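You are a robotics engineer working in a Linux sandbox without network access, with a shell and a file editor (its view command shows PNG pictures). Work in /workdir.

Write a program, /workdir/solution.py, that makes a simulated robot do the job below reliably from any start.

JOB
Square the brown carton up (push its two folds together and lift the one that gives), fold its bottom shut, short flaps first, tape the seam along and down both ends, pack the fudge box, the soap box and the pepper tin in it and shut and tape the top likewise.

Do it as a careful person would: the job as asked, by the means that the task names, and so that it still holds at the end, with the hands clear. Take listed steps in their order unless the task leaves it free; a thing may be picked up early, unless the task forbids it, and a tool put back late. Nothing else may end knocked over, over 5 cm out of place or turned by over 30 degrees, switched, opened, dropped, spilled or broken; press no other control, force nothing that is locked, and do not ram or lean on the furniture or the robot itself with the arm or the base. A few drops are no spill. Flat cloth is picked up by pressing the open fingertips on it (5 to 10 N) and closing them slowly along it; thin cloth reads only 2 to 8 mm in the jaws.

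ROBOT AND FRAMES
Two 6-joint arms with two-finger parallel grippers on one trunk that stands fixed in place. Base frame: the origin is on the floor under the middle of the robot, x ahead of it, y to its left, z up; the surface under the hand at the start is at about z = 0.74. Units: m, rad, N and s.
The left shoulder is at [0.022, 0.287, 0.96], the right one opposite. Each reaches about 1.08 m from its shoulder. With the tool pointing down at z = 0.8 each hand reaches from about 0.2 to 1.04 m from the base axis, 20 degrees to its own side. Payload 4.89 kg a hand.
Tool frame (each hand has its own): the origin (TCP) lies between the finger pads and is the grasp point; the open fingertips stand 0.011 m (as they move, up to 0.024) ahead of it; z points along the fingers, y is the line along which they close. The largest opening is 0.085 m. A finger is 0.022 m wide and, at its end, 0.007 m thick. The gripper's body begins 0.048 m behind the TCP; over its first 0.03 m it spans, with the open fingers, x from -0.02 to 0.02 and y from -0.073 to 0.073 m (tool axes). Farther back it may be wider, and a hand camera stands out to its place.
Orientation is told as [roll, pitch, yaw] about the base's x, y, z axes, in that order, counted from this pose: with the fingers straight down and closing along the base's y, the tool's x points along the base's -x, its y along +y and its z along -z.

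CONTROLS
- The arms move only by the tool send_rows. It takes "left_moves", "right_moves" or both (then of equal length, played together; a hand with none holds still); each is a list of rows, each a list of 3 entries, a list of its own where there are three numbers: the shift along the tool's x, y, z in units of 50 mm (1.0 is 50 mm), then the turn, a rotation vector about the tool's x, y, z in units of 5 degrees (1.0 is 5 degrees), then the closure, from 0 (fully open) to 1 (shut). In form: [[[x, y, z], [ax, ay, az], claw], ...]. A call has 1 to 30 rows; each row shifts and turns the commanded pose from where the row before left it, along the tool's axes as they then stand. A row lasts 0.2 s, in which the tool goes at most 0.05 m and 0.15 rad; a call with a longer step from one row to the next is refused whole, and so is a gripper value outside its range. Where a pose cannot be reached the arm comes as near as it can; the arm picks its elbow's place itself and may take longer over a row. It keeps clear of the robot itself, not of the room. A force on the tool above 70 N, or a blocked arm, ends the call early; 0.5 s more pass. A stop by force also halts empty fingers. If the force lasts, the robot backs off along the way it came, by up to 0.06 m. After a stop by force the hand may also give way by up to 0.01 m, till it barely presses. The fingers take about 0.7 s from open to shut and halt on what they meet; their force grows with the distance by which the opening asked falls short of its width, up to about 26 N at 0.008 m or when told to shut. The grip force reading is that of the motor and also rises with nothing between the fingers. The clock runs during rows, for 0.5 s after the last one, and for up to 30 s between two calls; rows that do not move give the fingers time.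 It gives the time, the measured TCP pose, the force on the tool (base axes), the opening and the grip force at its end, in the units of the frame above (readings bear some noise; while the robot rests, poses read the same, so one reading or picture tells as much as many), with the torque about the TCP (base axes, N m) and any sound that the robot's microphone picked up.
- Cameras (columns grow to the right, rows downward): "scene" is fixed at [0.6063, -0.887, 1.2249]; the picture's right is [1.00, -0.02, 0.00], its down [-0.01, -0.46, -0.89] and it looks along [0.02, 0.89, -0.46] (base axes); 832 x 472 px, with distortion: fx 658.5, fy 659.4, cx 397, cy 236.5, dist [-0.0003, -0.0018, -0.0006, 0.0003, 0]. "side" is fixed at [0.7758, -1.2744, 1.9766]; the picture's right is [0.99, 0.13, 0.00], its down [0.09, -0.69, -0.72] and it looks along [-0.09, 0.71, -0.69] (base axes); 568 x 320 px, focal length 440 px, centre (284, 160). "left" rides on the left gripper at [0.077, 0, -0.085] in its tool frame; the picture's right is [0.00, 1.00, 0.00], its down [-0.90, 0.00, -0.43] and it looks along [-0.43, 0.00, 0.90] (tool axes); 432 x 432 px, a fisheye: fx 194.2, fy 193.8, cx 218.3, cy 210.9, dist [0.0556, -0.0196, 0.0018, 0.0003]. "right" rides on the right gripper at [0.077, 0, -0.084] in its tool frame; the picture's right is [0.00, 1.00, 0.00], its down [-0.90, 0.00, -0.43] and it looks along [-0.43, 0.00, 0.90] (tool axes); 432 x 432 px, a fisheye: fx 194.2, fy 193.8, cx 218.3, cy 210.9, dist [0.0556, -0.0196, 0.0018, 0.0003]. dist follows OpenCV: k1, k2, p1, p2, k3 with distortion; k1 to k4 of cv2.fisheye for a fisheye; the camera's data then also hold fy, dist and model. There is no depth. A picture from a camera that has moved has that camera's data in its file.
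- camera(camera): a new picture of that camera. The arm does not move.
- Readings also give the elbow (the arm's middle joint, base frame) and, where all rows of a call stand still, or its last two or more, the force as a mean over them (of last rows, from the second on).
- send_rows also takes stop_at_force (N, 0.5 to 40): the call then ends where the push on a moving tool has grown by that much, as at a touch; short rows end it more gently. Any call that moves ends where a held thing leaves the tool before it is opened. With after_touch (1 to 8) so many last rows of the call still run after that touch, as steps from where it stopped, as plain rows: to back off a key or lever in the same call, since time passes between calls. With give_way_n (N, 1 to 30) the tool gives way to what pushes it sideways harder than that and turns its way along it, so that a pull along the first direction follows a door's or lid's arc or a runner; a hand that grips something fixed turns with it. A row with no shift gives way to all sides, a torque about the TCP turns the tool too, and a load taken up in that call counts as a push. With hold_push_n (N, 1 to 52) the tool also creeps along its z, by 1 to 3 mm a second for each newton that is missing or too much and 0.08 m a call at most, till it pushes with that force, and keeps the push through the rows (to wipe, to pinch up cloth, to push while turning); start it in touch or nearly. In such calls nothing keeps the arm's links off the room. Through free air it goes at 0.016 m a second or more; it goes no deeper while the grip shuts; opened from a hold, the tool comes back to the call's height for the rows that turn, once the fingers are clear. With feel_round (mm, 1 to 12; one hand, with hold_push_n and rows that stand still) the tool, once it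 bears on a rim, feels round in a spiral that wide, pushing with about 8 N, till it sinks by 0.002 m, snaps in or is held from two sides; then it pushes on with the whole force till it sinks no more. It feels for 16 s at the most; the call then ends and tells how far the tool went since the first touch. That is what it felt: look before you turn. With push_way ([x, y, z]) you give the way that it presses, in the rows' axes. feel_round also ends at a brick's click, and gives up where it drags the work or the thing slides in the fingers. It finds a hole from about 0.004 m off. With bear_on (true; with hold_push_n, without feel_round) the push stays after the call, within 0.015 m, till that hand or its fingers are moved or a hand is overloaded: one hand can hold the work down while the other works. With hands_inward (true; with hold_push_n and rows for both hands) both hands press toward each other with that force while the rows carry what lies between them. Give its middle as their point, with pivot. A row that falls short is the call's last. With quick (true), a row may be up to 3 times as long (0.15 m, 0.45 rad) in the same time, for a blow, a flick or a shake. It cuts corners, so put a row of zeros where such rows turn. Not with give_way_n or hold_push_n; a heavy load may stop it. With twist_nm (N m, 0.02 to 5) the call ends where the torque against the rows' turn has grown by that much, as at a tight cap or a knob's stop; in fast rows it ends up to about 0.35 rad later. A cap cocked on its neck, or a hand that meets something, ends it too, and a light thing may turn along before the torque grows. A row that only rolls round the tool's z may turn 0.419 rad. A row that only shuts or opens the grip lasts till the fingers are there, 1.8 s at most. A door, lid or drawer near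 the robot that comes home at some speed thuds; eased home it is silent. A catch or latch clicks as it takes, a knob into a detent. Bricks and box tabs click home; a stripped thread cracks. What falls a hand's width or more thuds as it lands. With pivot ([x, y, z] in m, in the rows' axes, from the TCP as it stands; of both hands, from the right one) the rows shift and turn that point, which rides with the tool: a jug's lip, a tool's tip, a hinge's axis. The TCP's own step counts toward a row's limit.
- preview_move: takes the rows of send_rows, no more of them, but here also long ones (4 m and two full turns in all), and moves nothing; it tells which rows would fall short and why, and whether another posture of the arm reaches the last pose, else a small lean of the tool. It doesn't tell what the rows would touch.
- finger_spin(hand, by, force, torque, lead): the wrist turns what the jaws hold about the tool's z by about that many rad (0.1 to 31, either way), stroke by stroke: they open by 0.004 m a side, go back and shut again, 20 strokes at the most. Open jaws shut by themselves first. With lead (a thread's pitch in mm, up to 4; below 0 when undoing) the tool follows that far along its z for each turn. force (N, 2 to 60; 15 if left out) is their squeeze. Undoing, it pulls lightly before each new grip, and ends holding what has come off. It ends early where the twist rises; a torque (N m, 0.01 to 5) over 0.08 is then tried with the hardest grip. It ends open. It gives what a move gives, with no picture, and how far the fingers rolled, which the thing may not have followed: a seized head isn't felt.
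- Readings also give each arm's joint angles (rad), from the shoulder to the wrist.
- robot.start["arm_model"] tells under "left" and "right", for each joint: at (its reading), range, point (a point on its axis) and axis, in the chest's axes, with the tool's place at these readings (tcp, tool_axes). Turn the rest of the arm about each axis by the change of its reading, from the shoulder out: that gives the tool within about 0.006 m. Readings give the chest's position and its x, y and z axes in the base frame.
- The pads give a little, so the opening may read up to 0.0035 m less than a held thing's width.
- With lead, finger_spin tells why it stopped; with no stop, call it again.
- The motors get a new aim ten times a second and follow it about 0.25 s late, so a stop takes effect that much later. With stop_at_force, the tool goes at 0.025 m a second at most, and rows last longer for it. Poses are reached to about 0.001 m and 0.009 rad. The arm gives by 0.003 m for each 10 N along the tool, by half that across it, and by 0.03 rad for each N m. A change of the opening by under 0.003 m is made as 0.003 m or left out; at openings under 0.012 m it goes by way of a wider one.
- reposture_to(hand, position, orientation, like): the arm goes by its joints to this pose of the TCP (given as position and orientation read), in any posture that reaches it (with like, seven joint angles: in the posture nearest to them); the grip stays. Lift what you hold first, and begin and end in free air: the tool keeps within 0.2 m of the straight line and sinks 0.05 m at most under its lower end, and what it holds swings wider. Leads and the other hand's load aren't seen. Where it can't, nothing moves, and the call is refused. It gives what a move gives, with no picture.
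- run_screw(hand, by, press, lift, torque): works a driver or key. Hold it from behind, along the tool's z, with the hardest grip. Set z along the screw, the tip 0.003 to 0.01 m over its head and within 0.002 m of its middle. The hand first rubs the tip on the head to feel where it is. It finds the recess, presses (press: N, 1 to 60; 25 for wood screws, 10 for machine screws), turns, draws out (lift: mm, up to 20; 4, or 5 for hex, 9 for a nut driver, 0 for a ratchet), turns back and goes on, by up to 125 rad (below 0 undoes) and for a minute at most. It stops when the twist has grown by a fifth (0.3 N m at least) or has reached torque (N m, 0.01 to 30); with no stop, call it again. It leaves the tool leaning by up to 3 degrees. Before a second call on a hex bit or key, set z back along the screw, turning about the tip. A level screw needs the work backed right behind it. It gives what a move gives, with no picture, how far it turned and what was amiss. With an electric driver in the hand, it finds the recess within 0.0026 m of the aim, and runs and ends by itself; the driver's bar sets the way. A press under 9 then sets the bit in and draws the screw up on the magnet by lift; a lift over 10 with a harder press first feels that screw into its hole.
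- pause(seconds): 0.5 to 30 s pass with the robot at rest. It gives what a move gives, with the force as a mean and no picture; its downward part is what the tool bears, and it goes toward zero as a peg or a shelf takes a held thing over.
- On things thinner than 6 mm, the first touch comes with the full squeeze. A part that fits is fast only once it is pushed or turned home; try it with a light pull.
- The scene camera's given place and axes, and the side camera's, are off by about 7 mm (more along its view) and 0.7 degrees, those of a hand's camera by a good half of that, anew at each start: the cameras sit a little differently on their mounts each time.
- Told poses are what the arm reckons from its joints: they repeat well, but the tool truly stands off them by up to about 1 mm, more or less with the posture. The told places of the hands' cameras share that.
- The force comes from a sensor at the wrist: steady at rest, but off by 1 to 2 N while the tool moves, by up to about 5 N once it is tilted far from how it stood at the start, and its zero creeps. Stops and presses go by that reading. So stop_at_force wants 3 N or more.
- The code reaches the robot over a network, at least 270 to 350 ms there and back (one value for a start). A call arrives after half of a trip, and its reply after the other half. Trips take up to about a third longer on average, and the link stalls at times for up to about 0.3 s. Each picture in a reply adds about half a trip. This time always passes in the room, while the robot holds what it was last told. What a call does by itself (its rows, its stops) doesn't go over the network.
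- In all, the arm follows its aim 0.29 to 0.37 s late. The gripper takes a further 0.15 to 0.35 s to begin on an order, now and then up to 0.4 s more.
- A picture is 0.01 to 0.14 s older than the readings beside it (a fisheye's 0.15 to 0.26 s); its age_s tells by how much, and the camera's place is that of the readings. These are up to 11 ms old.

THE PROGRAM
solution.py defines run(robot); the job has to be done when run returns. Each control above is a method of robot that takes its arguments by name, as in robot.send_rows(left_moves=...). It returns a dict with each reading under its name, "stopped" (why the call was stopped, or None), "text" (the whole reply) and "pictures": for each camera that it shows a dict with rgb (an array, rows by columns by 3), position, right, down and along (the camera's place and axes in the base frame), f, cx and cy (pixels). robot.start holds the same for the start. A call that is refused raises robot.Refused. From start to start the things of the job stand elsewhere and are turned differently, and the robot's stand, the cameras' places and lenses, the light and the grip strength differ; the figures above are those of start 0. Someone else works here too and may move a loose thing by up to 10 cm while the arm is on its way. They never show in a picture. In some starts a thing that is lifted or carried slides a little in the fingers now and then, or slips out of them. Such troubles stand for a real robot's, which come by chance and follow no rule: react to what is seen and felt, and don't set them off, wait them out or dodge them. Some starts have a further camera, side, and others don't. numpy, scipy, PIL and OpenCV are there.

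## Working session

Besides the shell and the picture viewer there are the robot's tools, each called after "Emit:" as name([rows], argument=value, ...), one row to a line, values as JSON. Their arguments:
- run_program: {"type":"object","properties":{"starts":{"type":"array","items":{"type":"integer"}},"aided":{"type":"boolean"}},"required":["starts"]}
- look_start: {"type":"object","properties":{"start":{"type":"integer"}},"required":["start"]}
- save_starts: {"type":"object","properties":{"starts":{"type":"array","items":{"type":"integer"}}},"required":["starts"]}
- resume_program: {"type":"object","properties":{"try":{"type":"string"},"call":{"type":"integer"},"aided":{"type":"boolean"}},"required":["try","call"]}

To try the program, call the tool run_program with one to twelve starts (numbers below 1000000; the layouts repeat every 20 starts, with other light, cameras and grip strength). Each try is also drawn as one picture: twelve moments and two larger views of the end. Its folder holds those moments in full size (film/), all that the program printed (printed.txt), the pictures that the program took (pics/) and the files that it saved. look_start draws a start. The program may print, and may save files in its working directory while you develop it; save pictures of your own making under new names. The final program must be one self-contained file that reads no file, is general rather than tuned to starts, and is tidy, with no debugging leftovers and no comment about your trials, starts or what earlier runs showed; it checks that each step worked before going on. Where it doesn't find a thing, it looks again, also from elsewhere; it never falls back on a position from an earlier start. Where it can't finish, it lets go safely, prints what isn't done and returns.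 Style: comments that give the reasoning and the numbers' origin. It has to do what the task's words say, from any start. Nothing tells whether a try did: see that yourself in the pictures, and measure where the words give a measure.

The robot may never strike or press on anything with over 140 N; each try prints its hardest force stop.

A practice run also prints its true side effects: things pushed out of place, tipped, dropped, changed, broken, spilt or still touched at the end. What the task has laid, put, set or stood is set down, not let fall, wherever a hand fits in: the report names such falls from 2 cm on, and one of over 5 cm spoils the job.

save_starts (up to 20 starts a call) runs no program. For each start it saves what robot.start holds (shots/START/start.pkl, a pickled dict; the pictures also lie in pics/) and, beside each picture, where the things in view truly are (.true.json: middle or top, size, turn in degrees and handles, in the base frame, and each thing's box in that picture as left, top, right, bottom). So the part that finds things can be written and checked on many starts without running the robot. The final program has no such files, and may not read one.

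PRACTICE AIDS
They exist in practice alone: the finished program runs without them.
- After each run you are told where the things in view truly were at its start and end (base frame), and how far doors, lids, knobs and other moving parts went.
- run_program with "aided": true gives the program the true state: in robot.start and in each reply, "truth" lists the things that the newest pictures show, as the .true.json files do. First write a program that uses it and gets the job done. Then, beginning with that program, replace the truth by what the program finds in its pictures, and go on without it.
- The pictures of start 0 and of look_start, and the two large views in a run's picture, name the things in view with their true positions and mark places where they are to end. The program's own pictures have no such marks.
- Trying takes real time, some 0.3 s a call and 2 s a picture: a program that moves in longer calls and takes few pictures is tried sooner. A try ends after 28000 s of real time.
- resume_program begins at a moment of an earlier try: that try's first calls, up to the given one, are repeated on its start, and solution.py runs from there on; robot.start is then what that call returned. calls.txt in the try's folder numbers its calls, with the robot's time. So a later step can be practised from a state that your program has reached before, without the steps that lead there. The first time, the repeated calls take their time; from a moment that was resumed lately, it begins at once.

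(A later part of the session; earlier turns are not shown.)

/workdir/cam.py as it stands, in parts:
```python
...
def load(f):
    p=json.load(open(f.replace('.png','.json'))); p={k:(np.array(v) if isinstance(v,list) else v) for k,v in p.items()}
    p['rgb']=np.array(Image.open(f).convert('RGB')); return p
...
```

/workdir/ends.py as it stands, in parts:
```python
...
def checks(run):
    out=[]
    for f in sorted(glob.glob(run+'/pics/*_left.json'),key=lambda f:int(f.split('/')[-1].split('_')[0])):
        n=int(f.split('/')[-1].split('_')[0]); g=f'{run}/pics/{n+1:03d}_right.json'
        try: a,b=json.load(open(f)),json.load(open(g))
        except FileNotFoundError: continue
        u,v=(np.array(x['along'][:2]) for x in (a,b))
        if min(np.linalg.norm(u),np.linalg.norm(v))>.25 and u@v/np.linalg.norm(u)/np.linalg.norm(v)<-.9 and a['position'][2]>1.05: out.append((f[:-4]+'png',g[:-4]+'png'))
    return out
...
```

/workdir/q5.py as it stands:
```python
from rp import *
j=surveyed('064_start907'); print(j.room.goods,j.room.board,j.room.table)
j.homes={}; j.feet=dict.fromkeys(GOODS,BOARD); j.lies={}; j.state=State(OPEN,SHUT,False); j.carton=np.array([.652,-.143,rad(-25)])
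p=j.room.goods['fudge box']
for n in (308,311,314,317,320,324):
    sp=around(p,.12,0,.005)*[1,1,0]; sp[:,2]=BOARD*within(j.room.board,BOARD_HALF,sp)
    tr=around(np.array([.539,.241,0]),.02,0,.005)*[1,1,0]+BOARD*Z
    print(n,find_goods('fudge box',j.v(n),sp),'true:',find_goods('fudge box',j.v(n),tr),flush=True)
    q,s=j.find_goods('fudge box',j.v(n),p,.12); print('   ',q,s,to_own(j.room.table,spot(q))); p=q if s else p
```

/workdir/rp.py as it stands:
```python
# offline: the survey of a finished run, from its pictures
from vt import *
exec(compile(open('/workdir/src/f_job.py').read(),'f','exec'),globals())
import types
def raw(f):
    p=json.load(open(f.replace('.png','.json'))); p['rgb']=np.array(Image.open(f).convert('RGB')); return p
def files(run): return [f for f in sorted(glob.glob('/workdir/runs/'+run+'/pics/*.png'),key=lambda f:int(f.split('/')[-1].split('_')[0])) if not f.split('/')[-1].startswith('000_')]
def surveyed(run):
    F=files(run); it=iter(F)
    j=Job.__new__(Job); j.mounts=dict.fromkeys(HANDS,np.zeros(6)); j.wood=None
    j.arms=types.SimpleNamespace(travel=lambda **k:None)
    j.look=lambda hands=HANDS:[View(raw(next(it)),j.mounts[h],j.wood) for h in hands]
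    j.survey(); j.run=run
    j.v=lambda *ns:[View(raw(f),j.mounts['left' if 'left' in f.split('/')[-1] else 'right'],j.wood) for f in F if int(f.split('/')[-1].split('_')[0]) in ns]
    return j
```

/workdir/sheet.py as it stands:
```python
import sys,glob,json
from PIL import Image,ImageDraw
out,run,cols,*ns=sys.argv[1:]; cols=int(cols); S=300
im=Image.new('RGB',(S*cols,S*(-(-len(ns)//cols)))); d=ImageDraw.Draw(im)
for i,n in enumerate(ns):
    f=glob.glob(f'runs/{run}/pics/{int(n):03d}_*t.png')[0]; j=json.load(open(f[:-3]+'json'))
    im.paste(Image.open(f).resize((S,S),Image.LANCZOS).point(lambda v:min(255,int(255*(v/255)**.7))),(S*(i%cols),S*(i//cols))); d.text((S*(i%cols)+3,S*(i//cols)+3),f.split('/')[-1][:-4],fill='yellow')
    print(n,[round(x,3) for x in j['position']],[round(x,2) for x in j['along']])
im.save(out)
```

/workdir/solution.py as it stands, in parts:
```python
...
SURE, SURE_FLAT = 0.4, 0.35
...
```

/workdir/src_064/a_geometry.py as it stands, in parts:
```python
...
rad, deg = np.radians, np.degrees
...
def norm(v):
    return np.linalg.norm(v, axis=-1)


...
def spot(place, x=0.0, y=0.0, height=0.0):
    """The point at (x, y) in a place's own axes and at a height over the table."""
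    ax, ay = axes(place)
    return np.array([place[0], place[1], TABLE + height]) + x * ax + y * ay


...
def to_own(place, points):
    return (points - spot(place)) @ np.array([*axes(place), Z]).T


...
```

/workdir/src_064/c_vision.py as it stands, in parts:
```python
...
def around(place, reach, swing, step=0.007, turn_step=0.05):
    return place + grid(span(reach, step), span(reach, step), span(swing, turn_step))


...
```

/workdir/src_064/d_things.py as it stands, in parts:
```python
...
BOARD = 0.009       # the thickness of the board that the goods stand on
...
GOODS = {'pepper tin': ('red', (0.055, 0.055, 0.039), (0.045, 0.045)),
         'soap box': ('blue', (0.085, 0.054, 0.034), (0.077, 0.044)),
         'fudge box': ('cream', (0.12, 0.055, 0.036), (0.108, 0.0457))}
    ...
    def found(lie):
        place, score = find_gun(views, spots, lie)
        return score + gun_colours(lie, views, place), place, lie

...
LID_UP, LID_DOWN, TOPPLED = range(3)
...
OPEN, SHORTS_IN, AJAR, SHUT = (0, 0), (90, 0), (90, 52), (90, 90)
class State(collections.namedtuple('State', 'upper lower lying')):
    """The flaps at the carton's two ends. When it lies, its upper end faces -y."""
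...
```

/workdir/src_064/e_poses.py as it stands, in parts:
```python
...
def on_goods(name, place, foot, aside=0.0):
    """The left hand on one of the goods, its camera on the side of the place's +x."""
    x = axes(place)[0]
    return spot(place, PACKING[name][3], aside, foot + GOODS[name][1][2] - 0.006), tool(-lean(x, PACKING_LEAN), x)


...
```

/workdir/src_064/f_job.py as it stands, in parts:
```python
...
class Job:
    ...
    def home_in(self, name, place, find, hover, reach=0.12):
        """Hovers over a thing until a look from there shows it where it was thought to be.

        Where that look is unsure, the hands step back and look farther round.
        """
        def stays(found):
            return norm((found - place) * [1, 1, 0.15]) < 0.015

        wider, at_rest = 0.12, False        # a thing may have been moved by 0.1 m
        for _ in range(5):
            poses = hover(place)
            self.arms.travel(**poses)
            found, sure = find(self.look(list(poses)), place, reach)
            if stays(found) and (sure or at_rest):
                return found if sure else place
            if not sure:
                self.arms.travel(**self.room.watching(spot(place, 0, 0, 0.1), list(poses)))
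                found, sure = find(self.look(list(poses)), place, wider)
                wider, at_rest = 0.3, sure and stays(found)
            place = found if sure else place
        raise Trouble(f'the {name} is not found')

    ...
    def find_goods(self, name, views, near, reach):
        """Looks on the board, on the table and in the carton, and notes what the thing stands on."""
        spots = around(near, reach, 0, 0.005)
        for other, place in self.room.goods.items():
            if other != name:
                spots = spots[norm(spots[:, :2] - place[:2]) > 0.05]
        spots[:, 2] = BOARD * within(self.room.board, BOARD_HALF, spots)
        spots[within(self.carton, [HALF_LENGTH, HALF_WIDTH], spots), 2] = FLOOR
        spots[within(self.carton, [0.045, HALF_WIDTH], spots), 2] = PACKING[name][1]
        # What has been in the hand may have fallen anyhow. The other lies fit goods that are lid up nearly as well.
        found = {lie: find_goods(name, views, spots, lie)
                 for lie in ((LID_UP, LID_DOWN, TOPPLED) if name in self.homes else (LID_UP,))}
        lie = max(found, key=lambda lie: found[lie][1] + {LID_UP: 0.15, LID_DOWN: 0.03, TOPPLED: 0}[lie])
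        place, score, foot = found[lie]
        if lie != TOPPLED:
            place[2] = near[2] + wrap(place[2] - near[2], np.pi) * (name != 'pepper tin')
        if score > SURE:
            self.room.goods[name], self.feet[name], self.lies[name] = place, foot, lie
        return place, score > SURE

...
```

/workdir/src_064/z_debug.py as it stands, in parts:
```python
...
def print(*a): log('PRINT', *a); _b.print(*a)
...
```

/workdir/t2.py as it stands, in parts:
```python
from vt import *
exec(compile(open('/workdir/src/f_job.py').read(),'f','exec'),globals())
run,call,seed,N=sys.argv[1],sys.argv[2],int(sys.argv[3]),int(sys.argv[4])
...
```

```bash
cd /workdir; cat e2.py | head -20; python3 - <<'E'
p='src/f_job.py'; s=open(p).read()
old="""        spots = around(near, reach, 0, 0.005)
        for other, place in self.room.goods.items():
            if other != name:
                spots = spots[norm(spots[:, :2] - place[:2]) > 0.05]
        spots[:, 2] = BOARD"""
new="""        spots = around(near, reach, 0, 0.005)
        # Goods stand half their width inside the table's rim, whose bright band and dark edge look like a printed lid.
        spots = spots[to_own(self.room.table, spots)[:, 0] > min(0.03, to_own(self.room.table, spot(near))[0])]
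        for other, place in self.room.goods.items():
            if other != name:
                spots = spots[norm(spots[:, :2] - place[:2]) > 0.05]
        spots[:, 2] = BOARD"""
assert s.count(old)==1
open(p,'w').write(s.replace(old,new))
E
time timeout 100 python3 q5.py; grep -n "room.table\|self.table" src/[a-f]_*.py; grep -n "^def to_own" -A6 src/a_geometry.py; grep -n "^def around" -A8 src/*.py
```

```text
from ed import *
# tape check
sub(F,"""        require(min(taped_shares(views, self.carton, level)) > 0.8, 'the tape does not cover the seam and both ends')
""","""        # Lengthwise the fit may be 9 mm out, and an end that is seen at a slant is missed from 5 mm on.
        require(any(min(taped_shares(views, moved(self.carton, by), level)) > 0.8 for by in (0, -0.005, 0.005)),
                'the tape does not cover the seam and both ends')
""")
# re-picking in or beside the carton
sub(F,"""        def way(place):
            return room.for_handling(name, self.carton, self.state).way_to_pick(name, place, self.feet[name])

        def hover(place):
            return {'left': on_goods(name, way(place)[0], 0.13) + (0,)}
""","""        def way(place):
            if name == 'pepper tin' and self.feet[name] == PACKING[name][1]:
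                return np.r_[place[:2], packed(name, self.carton)[2]], 0.0      # so the fingers pass the soap
            return room.for_handling(name, self.carton, self.state).way_to_pick(name, place, self.feet[name])

        def hover(place):
            # In the carton or close beside it, the open fingers have room to turn only above the flaps.
{'pepper tin': array([0.409, 0.062, 0.022]), 'soap box': array([0.474, 0.152, 2.509]), 'fudge box': array([0.539, 0.241, 2.508])} [0.469 0.151 2.528] [ 0.235  0.064 -0.786]
308 (array([0.55 , 0.256, 2.462]), np.float64(0.28099719448517), np.float64(0.009)) true: (array([0.55 , 0.256, 2.459]), np.float64(0.2950983276024814), np.float64(0.009))
    [0.55  0.256 2.462] False [0.086 0.359 0.   ]
311 (array([0.419, 0.227, 0.792]), np.float64(0.4440161443344867), np.float64(0.0)) true: (array([0.537, 0.243, 2.503]), np.float64(0.49726044109104245), np.float64(0.009))
    [0.429 0.195 2.359] False [0.043 0.23  0.   ]
314 (array([0.673, 0.266, 0.338]), np.float64(0.4401561083599525), np.float64(0.0)) true: (array([0.538, 0.241, 2.506]), np.float64(0.42232330185143124), np.float64(0.009))
    [0.673 0.266 3.479] True [0.166 0.453 0.   ]
317 (array([0.548, 0.266, 2.889]), np.float64(0.23034317536586782), np.float64(0.009)) true: (array([0.546, 0.255, 2.579]), np.float64(0.30252167633029636), np.float64(0.009))
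    [0.548 0.266 2.889] False [0.078 0.364 0.   ]
320 (array([0.662, 0.323, 0.833]), np.float64(0.3610431721744721), np.float64(0.0)) true: (array([0.519, 0.221, 0.   ]), 0, 0)
    [0.662 0.323 3.975] False [0.118 0.486 0.   ]
324 (array([0.673, 0.383, 1.428]), np.float64(0.28468262156971036), np.float64(0.0)) true: (array([0.539, 0.28 , 2.423]), np.float64(0.33455122429002904), np.float64(0.009))
    [0.772 0.385 2.429] False [0.152 0.607 0.   ]
src/e_poses.py:298:        self.table, self.depth = table, depth
src/e_poses.py:322:        return min(gap_to_blocks(body, self.table, blocks), gap_to_blocks(body, np.zeros(3), stand))
src/e_poses.py:364:        yield to_own(self.table, spot(place))[1] - HALF_WIDTH - 0.02
src/e_poses.py:365:        yield self.depth - to_own(self.table, rim)[:, 1].max()
src/e_poses.py:389:        yield to_own(self.table, spot(tube))[1] - HALF_WIDTH - 0.02
src/e_poses.py:396:        yield to_own(self.table, to_base(place, rectangle(2 * HALF_LENGTH, 2 * HALF_WIDTH, 0)))[:, 1].min()
src/e_poses.py:416:        places = np.c_[to_base(self.table, spots * [1, 1, 0])[:, :2], spots[:, 2]]
src/e_poses.py:421:        wish = np.r_[spot(self.table, 0.44, 0.15)[:2], rad(-25)]
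src/e_poses.py:461:        return best(self.places_near(np.r_[spot(self.table, 0.46, 0.17)[:2], rad(-50)]), margins, 0.012)[0]
src/e_poses.py:473:            options = ({hand: vantage(hand, spot(self.table, x, y), 0.35, tilt, bearing, roll)
src/e_poses.py:533:        places = np.c_[to_base(self.table, spots * [1, 1, 0])[:, :2], self.table[2] + spots[:, 2]]
src/e_poses.py:551:            x, y, _ = to_own(self.table, to_base(end, HUB))        # its weight is about there
src/e_poses.py:564:            yield 0.93 - to_own(self.table, to_base(place, lying(lie, GUN_HULL)))[:, 0].max()
src/f_job.py:66:        return np.c_[to_base(self.room.table, own)[:, :2], np.full(len(own), self.room.table[2])]
src/f_job.py:496:        for near in (room.gun, *(moved(room.table, x, 0.15) for x in (0.85, 0.6, 0.3))):
src/f_job.py:517:            over = to_own(room.table, to_base(gun, lying(lie, GUN_HULL)))[:, 0].max() - TABLE_LENGTH
src/f_job.py:518:            if over > 0.03 and self.drag_gun(gun, lie, spot(room.table, -over, -over / 3) - spot(room.table)):
src/f_job.py:529:                require(self.drag_gun(gun, lie, spot(room.table, 0.75, 0.13) - spot(gun)),
src/f_job.py:740:        spots = spots[to_own(self.room.table, spots)[:, 0] > min(0.03, to_own(self.room.table, spot(near))[0])]
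99:def to_own(place, points):
100-    return (points - spot(place)) @ np.array([*axes(place), Z]).T
101-
102-
103-def within(place, half, spots):
104-    return np.all(np.abs(to_own(place, spots)[:, :2]) < half, 1)
105-
src/c_vision.py:226:def around(place, reach, swing, step=0.007, turn_step=0.05):
src/c_vision.py-227-    return place + grid(span(reach, step), span(reach, step), span(swing, turn_step))
src/c_vision.py-228-
src/c_vision.py-229-
src/c_vision.py-230-def calibrate(views):
src/c_vision.py-231-    """How one hand's camera truly sits, from its pictures at different turns of the wrist.
src/c_vision.py-232-
src/c_vision.py-233-    The pictures are drawn as maps of one level plane. A corner has to lie at the same
src/c_vision.py-234-    place in all of them, but for the parallax of its own height.
real	0m25.120s
user	0m23.633s
sys	0m0.998s
```

```bash
cd /workdir; for b in 060 061 062 063 064; do echo $b $(ls -d runs/${b}_* | wc -l) $(stat -c %y runs/${b}_*/printed.txt | cut -c12-19 | sort | tr '\n' ' '); done; stat -c '%y %n' sol_06*.py; nproc; python3 sheet.py v/s.png 064_start907 3 308 311 314; python3 - <<'E'
import sys,glob
sys.argv=['x','v/zz.png']
exec(open('ends.py').read().split("runs=[")[0])
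for r in ('runs/064_start818','runs/064_start905'):
    print(r,[[f.split('/')[-1] for f in c] for c in checks(r)])
E
```

```text
060 1 10:53:16
061 1 11:15:05
062 12 11:50:35 11:51:38 11:51:54 11:52:16 11:52:22 11:52:49 11:52:56 11:53:49 11:54:08 11:54:20 11:55:40 12:02:29
063 12 12:34:24 12:34:38 12:34:54 12:35:12 12:35:15 12:35:56 12:36:46 12:36:49 12:39:29 12:42:10 12:43:23 12:48:16
064 12 13:24:47 13:33:10 13:34:13 13:34:21 13:34:25 13:34:28 13:34:57 13:35:00 13:35:12 13:35:21 13:35:54 13:40:03
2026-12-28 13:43:02.480715908 +0000 sol_064.py
2
308 [0.499, 0.272, 0.963] [0.52, -0.39, -0.76]
311 [0.304, 0.33, 1.123] [0.86, -0.33, -0.39]
314 [0.384, 0.189, 0.963] [0.46, 0.46, -0.76]
runs/064_start818 [['104_left.png', '105_right.png'], ['121_left.png', '122_right.png'], ['263_left.png', '264_right.png'], ['283_left.png', '284_right.png'], ['322_left.png', '323_right.png'], ['336_left.png', '337_right.png'], ['344_left.png', '345_right.png'], ['365_left.png', '366_right.png'], ['437_left.png', '438_right.png'], ['452_left.png', '453_right.png'], ['583_left.png', '584_right.png']]
runs/064_start905 [['105_left.png', '106_right.png'], ['122_left.png', '123_right.png'], ['265_left.png', '266_right.png'], ['283_left.png', '284_right.png'], ['322_left.png', '323_right.png'], ['336_left.png', '337_right.png'], ['344_left.png', '345_right.png'], ['401_left.png', '402_right.png'], ['416_left.png', '417_right.png'], ['547_left.png', '548_right.png']]
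```

```bash
cd /workdir; cp src_064/f_job.py src/f_job.py; python3 - <<'E'
p='src/f_job.py'; s=open(p).read()
def sub(old,new):
    global s
    assert s.count(old)==1,old
    s=s.replace(old,new)
sub("""        lie = max(found, key=lambda lie: found[lie][1] + {LID_UP: 0.15, LID_DOWN: 0.03, TOPPLED: 0}[lie])
        place, score, foot = found[lie]
""","""        lie = max(found, key=lambda lie: found[lie][1] + {LID_UP: 0.15, LID_DOWN: 0.03, TOPPLED: 0}[lie])
        place, score, foot = found[lie]
        if name not in self.homes and norm(place[:2] - near[:2]) > 0.04:
            # In glare the whole table has a pale lid's colour, and a wide search may pass over the lid itself.
            place, score, foot = max(found[lie], find_goods(name, views, spots[norm(spots[:, :2] - near[:2], axis=1) < 0.02]),
                                     key=lambda option: option[1])
""")
open(p,'w').write(s)
E
grep -n "^def norm\|^norm\|import norm" -A3 src/a_geometry.py; python3 - <<'E'
from PIL import Image
im=Image.new('RGB',(432*4,432))
for i,f in enumerate(['818/pics/322_left','818/pics/323_right','905/pics/322_left','905/pics/323_right']):
    im.paste(Image.open('/workdir/runs/064_start'+f+'.png').crop((116,20,316,220)).resize((432,432),Image.LANCZOS).point(lambda v:min(255,int(255*(v/255)**.7))),(432*i,0))
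im2=Image.new('RGB',(432*4,864)); im2.paste(im,(0,0))
for i,f in enumerate(['818/pics/263_left','818/pics/264_right','905/pics/265_left','905/pics/266_right']):
    im2.paste(Image.open('/workdir/runs/064_start'+f+'.png').crop((116,20,316,220)).resize((432,432),Image.LANCZOS).point(lambda v:min(255,int(255*(v/255)**.7))),(432*i,432))
im2.resize((1200,600)).save('/workdir/v/d.png')
E
```

```text
42:def norm(v):
43-    return np.linalg.norm(v, axis=-1)
44-
45-
```

View /workdir/v/d.png

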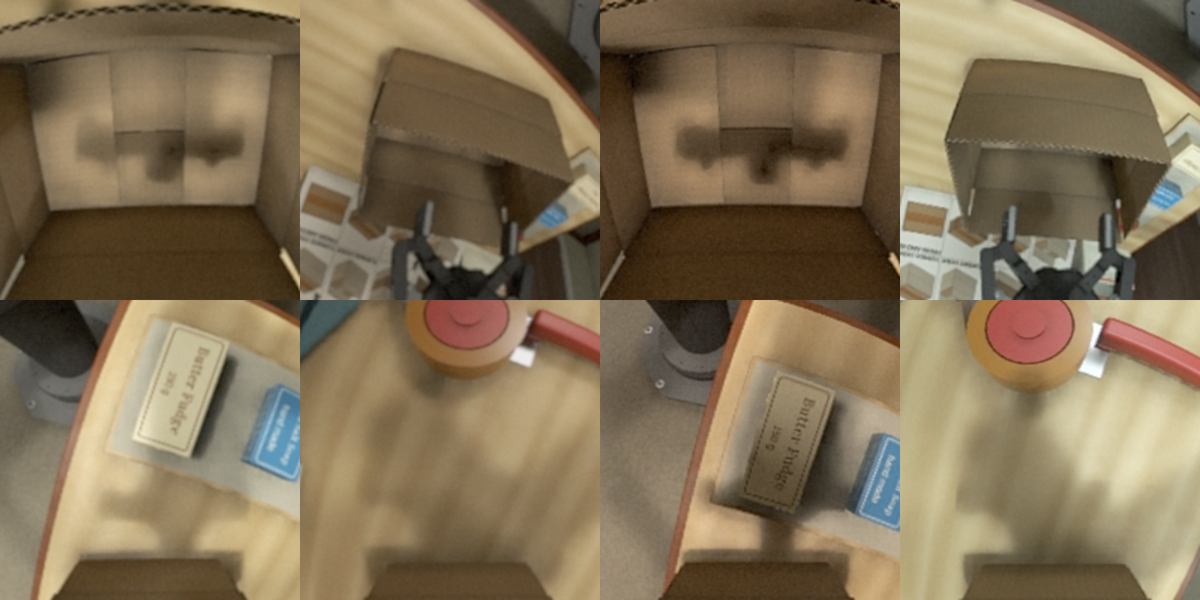

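View /workdir/v/s.png

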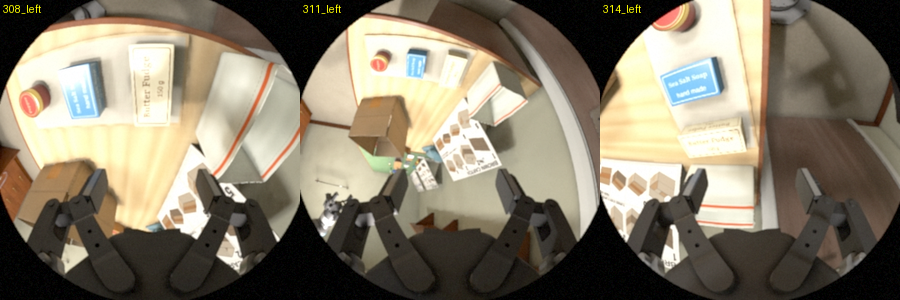

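```bash
cd /workdir; cp src_064/f_job.py src/f_job.py; python3 - <<'E'
p='src/f_job.py'; s=open(p).read()
def sub(old,new):
    global s
    assert s.count(old)==1,old
    s=s.replace(old,new)
sub("""        spots = around(near, reach, 0, 0.005)
        for other, place in self.room.goods.items():
""","""        spots, handled = around(near, reach, 0, 0.005), name in self.homes
        if not handled:
            # What a person has put down stands half its width inside the table's rim, whose edges look like a lid's.
            spots = spots[to_own(self.room.table, spots)[:, :2].min(1) > 0.025]
        for other, place in self.room.goods.items():
""")
sub("""        found = {lie: find_goods(name, views, spots, lie)
                 for lie in ((LID_UP, LID_DOWN, TOPPLED) if name in self.homes else (LID_UP,))}
""","""        found = {lie: find_goods(name, views, spots, lie)
                 for lie in ((LID_UP, LID_DOWN, TOPPLED) if handled else (LID_UP,))}
""")
sub("""        place, score, foot = found[lie]
""","""        place, score, foot = found[lie]
        if not handled and norm(place[:2] - near[:2]) > 0.04:
            # In glare the whole table has a pale lid's colour, and a wide search may pass over the lid itself.
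            # So the spots within 0.02 m of where it was are searched on their own as well.
            nearest = spots[np.argsort(norm(spots[:, :2] - near[:2]))[:50]]
            place, score, foot = max(found[lie], find_goods(name, views, nearest), key=lambda option: option[1])
""")
sub("""        def stays(found):
            return norm((found - place) * [1, 1, 0.15]) < 0.015
""","""        def stays(found, sure):
            # An unsure fit may take a printed frame for the thing's end, which puts it up to 0.02 m out.
            return norm((found - place) * [1, 1, 0.15]) < (0.015 if sure else 0.025)
""")
sub("""            if stays(found) and (sure or at_rest):""","""            if stays(found, sure) and (sure or at_rest):""")
sub("""sure and stays(found)
""","""sure and stays(found, sure)
""")
open(p,'w').write(s)
E
cat > q6.py <<'E'
from rp import *
j=surveyed('064_start907')
j.homes={}; j.feet=dict.fromkeys(GOODS,BOARD); j.lies={}; j.state=State(OPEN,SHUT,False); j.carton=np.array([.652,-.143,rad(-25)])
p0=j.room.goods['fudge box'].copy(); print({k:to_own(j.room.table,spot(v)) for k,v in j.room.goods.items()})
for n in (308,311,314,317,320,324):
    j.room.goods['fudge box']=p0.copy()
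    print(n,j.find_goods('fudge box',j.v(n),p0,.12),flush=True)
j.room.goods['fudge box']=p0.copy()
seq=iter([308,311]*5); j.look=lambda hands=None:j.v(next(seq))
print('home',j.home_in('fudge box',p0,lambda v,n,r:j.find_goods('fudge box',v,n,r),lambda p:{'left':on_goods('fudge box',p,0.13)+(0,)}),p0)
E
time timeout 120 python3 q6.py; grep -n "home_in" src/f_job.py; python3 - <<'E'
from PIL import Image
im=Image.new('RGB',(300*4,300))
for i,f in enumerate(['818/pics/283_left','818/pics/284_right','905/pics/283_left','905/pics/284_right']):
    im.paste(Image.open('/workdir/runs/064_start'+f+'.png').crop((116,20,316,220)).resize((300,300),Image.LANCZOS).point(lambda v:min(255,int(255*(v/255)**.7))),(300*i,0))
im.save('/workdir/v/d.png')
E
```

```text
{'pepper tin': array([0.124, 0.122, 0.   ]), 'soap box': array([0.106, 0.231, 0.   ]), 'fudge box': array([0.089, 0.34 , 0.   ])}
308 (array([0.55 , 0.256, 2.462]), np.False_)
311 (array([0.537, 0.243, 2.5  ]), np.True_)
314 (array([0.673, 0.266, 3.479]), np.True_)
317 (array([0.537, 0.243, 2.517]), np.True_)
320 (array([0.662, 0.323, 3.976]), np.False_)
324 (array([0.538, 0.245, 2.476]), np.True_)
108:    def home_in(self, name, place, find, hover, reach=0.12):
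146:        self.carton = self.home_in('carton', self.carton, self.find_carton, hover, 0.016)
253:            self.flat = self.home_in('flat carton', self.flat, self.find_flat, lambda flat: on_flat(flat, 0.16))
256:        flat = self.flat = self.home_in('flat carton', self.flat, self.find_flat,
263:            room.gun = self.home_in('tape gun', room.gun, self.find_gun,
455:        self.room.gun = self.home_in('tape gun', self.room.gun, self.find_gun, hover)
805:        place = self.home_in(name, room.goods[name], find, hover)
Traceback (most recent call last):
  File "/workdir/q6.py", line 10, in <module>
    print('home',j.home_in('fudge box',p0,lambda v,n,r:j.find_goods('fudge box',v,n,r),lambda p:{'left':on_goods('fudge box',p,0.13)+(0,)}),p0)
                 ~~~~~~~~~^^^^^^^^^^^^^^^^^^^^^^^^^^^^^^^^^^^^^^^^^^^^^^^^^^^^^^^^^^^^^^^^^^^^^^^^^^^^^^^^^^^^^^^^^^^^^^^^^^^^^^^^^^^^^^^^^
  File "f", line 129, in home_in
vt.Trouble: the fudge box is not found

real	0m33.054s
user	0m29.833s
sys	0m2.425s
```

View /workdir/v/d.png

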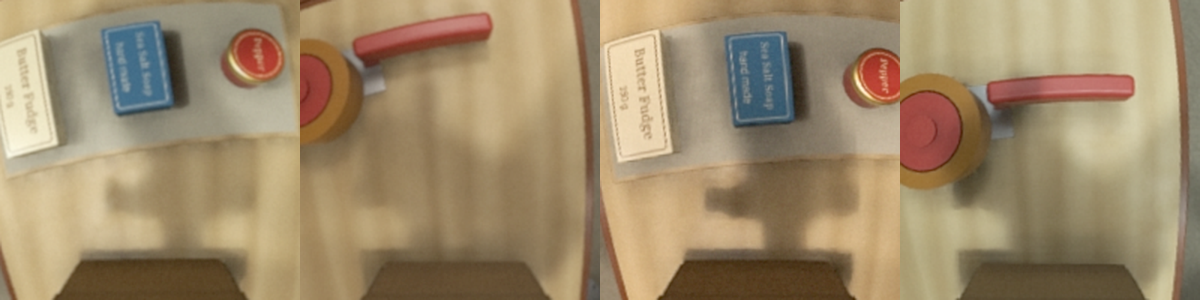

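```bash
cd /workdir; python3 - <<'E'
p='src/f_job.py'; s=open(p).read()
def sub(old,new):
    global s
    assert s.count(old)==1,old
    s=s.replace(old,new)
sub("""            # So the spots within 0.02 m of where it was are searched on their own as well.
            nearest = spots[np.argsort(norm(spots[:, :2] - near[:2]))[:50]]
            place, score, foot = max(found[lie], find_goods(name, views, nearest), key=lambda option: option[1])
""","""            # So the spots within 0.02 m of where it was are searched on their own, and only a plainly better fit moves it.
            unmoved = find_goods(name, views, spots[np.argsort(norm(spots[:, :2] - near[:2]))[:50]])
            if unmoved[1] > score - 0.06:
                place, score, foot = unmoved
""")
open(p,'w').write(s)
E
cat > q6.py <<'E'
from rp import *
j=surveyed('064_start907')
j.homes={}; j.feet=dict.fromkeys(GOODS,BOARD); j.lies={}; j.state=State(OPEN,SHUT,False); j.carton=np.array([.652,-.143,rad(-25)])
p0=j.room.goods['fudge box'].copy()
_f=find_goods
def find_goods(*a):
    r=_f(*a); print('     ',len(a[2]),r,flush=True); return r
import rp; rp.find_goods=find_goods
print(314,j.find_goods('fudge box',j.v(314),p0,.12),flush=True)
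j.room.goods['fudge box']=p0.copy()
seq=iter([308,311]*2); j.look=lambda hands=None:j.v(next(seq))
def f(v,n,r):
    o=j.find_goods('fudge box',v,n,r); print(n,r,o,flush=True); return o
print('home',j.home_in('fudge box',p0,f,lambda p:{'left':on_goods('fudge box',p,0.13)+(0,)}),p0)
E
time timeout 120 python3 q6.py
```

```text
      1657 (array([0.673, 0.266, 0.338]), np.float64(0.4401561083599525), np.float64(0.0))
      50 (array([0.538, 0.241, 2.502]), np.float64(0.42876329599130564), np.float64(0.009))
314 (array([0.538, 0.241, 2.502]), np.True_)
      1657 (array([0.55 , 0.256, 2.462]), np.float64(0.28099719448517), np.float64(0.009))
[0.539 0.241 2.508] 0.12 (array([0.55 , 0.256, 2.462]), np.False_)
      1657 (array([0.438, 0.234, 1.698]), np.float64(0.3313798776293727), np.float64(0.009))
      50 (array([0.537, 0.243, 2.5  ]), np.float64(0.4926746216680164), np.float64(0.009))
[0.539 0.241 2.508] 0.12 (array([0.537, 0.243, 2.5  ]), np.True_)
      1631 (array([0.533, 0.267, 2.416]), np.float64(0.22836291141835174), np.float64(0.009))
[0.537 0.243 2.5  ] 0.12 (array([0.533, 0.267, 2.416]), np.False_)
      8208 (array([0.814, 0.197, 2.82 ]), np.float64(0.39433232165290805), np.float64(0.0))
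      50 (array([0.537, 0.243, 2.501]), np.float64(0.4927984953986501), np.float64(0.009))
[0.537 0.243 2.5  ] 0.3 (array([0.537, 0.243, 2.501]), np.True_)
Traceback (most recent call last):
  File "/workdir/q6.py", line 14, in <module>
    print('home',j.home_in('fudge box',p0,f,lambda p:{'left':on_goods('fudge box',p,0.13)+(0,)}),p0)
                 ~~~~~~~~~^^^^^^^^^^^^^^^^^^^^^^^^^^^^^^^^^^^^^^^^^^^^^^^^^^^^^^^^^^^^^^^^^^^^^^
  File "f", line 121, in home_in
  File "/workdir/q6.py", line 11, in <lambda>
    seq=iter([308,311]*2); j.look=lambda hands=None:j.v(next(seq))
                                                        ~~~~^^^^^
StopIteration

real	0m18.442s
user	0m17.096s
sys	0m1.144s
```

```bash
cd /workdir; python3 - <<'E'
p='src/f_job.py'; s=open(p).read()
def sub(old,new):
    global s
    assert s.count(old)==1,old
    s=s.replace(old,new)
sub("""        def stays(found, sure):
            # An unsure fit may take a printed frame for the thing's end, which puts it up to 0.02 m out.
            return norm((found - place) * [1, 1, 0.15]) < (0.015 if sure else 0.025)
""","""        def stays(found):
            return norm((found - place) * [1, 1, 0.15]) < 0.015
""")
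sub("""        Where that look is unsure, the hands step back and look farther round.
""","""        Where that look is unsure, the hands step back and look farther round. Glare can spoil every close
        look, so two sure looks from farther back that show the thing at rest outweigh an unsure close one.
""")
sub("""        wider, at_rest = 0.12, False        # a thing may have been moved by 0.1 m""","""        wider, at_rest = 0.12, 0        # a thing may have been moved by 0.1 m""")
sub("""            if stays(found, sure) and (sure or at_rest):""","""            if (stays(found) and (sure or at_rest)) or (not sure and at_rest > 1):""")
sub("""0.3, sure and stays(found, sure)
""","""0.3, at_rest + 1 if sure and stays(found) else 0
""")
sub("""            # So the spots within 0.02 m of where it was are searched on their own, and only a plainly better fit moves it.
""","""            # So the 0.02 m round its last place are searched on their own, and only a plainly better fit moves it.
""")
sub("""            if unmoved[1] > score - 0.06:
""","""            if unmoved[1] > max(score - 0.06, SURE):
""")
open(p,'w').write(s)
E
sed -i 's/\[308,311\]\*2/[308,311]*5/' q6.py; timeout 120 python3 q6.py | grep -v "^     "; diff src_064/f_job.py src/f_job.py; cat src/[a-f]_*.py > solution.py; python3 chk.py | grep -v "unused local\|undefined top"; awk 'length>120' solution.py | wc -l; awk 'length>120' sol_064.py | wc -l
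```

```text
314 (array([0.538, 0.241, 2.502]), np.True_)
[0.539 0.241 2.508] 0.12 (array([0.55 , 0.256, 2.462]), np.False_)
[0.539 0.241 2.508] 0.12 (array([0.537, 0.243, 2.5  ]), np.True_)
[0.537 0.243 2.5  ] 0.12 (array([0.533, 0.267, 2.416]), np.False_)
[0.537 0.243 2.5  ] 0.3 (array([0.537, 0.243, 2.501]), np.True_)
[0.537 0.243 2.501] 0.12 (array([0.533, 0.267, 2.418]), np.False_)
home [0.537 0.243 2.501] [0.539 0.241 2.508]
111c111,112
<         Where that look is unsure, the hands step back and look farther round.
---
>         Where that look is unsure, the hands step back and look farther round. Glare can spoil every close
>         look, so two sure looks from farther back that show the thing at rest outweigh an unsure close one.
116c117
<         wider, at_rest = 0.12, False        # a thing may have been moved by 0.1 m
---
>         wider, at_rest = 0.12, 0        # a thing may have been moved by 0.1 m
121c122
<             if stays(found) and (sure or at_rest):
---
>             if (stays(found) and (sure or at_rest)) or (not sure and at_rest > 1):
126c127
<                 wider, at_rest = 0.3, sure and stays(found)
---
>                 wider, at_rest = 0.3, at_rest + 1 if sure and stays(found) else 0
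738c739,742
<         spots = around(near, reach, 0, 0.005)
---
>         spots, handled = around(near, reach, 0, 0.005), name in self.homes
>         if not handled:
>             # What a person has put down stands half its width inside the table's rim, whose edges look like a lid's.
>             spots = spots[to_own(self.room.table, spots)[:, :2].min(1) > 0.025]
747c751
<                  for lie in ((LID_UP, LID_DOWN, TOPPLED) if name in self.homes else (LID_UP,))}
---
>                  for lie in ((LID_UP, LID_DOWN, TOPPLED) if handled else (LID_UP,))}
749a754,759
>         if not handled and norm(place[:2] - near[:2]) > 0.04:
>             # In glare the whole table has a pale lid's colour, and a wide search may pass over the lid itself.
>             # So the 0.02 m round its last place are searched on their own, and only a plainly better fit moves it.
>             unmoved = find_goods(name, views, spots[np.argsort(norm(spots[:, :2] - near[:2]))[:50]])
>             if unmoved[1] > max(score - 0.06, SURE):
>                 place, score, foot = unmoved
unused run
0
0
```

```bash
cd /workdir; cat > q7.py <<'E'
# does the new find_goods still follow a thing that has been moved? give it a wrong last place in recorded close looks
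from rp import *
import sys
for run in sys.argv[1:]:
    j=surveyed(run)
    j.homes={}; j.feet=dict.fromkeys(GOODS,BOARD); j.lies={}; j.state=State(OPEN,SHUT,False); j.carton=np.array([.9,-.6,0.])
    G={k:v.copy() for k,v in j.room.goods.items()}
    for name in GOODS:
        best=None
        for f in files(run):
            n=int(f.split('/')[-1].split('_')[0])
            if n<250 or 'left' not in f.split('/')[-1]: continue
            p=json.load(open(f.replace('.png','.json')))
            if abs(p['position'][2]-0.963)<0.03 and norm(np.array(p['position'][:2])-G[name][:2])<0.075: best=n;break
        if not best: print(run,name,'none'); continue
        v=j.v(best)[:1]
        for d in ((0,0),(0.05,0),(0,-0.05),(0.04,0.04),(0.08,-0.04)):
            j.room.goods={k:x.copy() for k,x in G.items()}
            q,s=j.find_goods(name,v,G[name]+[*d,0],.12)
            print(run,name,best,d,s,np.round((q-G[name])[:2]*1e3),flush=True)
E
(timeout 100 python3 q7.py 064_start900 > o1.txt 2>&1 &) ; timeout 100 python3 q7.py 064_start916; sleep 2; cat o1.txt
```

```text
064_start916 pepper tin none
064_start916 soap box none
064_start916 fudge box 308 (0, 0) True [-3. 10.]
064_start916 fudge box 308 (0.05, 0) True [-3. 10.]
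064_start916 fudge box 308 (0, -0.05) True [-3. 10.]
064_start916 fudge box 308 (0.04, 0.04) True [-3. 10.]
064_start916 fudge box 308 (0.08, -0.04) True [-3. 10.]
064_start900 pepper tin none
064_start900 soap box none
064_start900 fudge box 324 (0, 0) True [ 0. -0.]
064_start900 fudge box 324 (0.05, 0) True [ 0. -0.]
064_start900 fudge box 324 (0, -0.05) True [ 0. -0.]
064_start900 fudge box 324 (0.04, 0.04) True [ 0. -0.]
064_start900 fudge box 324 (0.08, -0.04) True [ 0. -0.]
```

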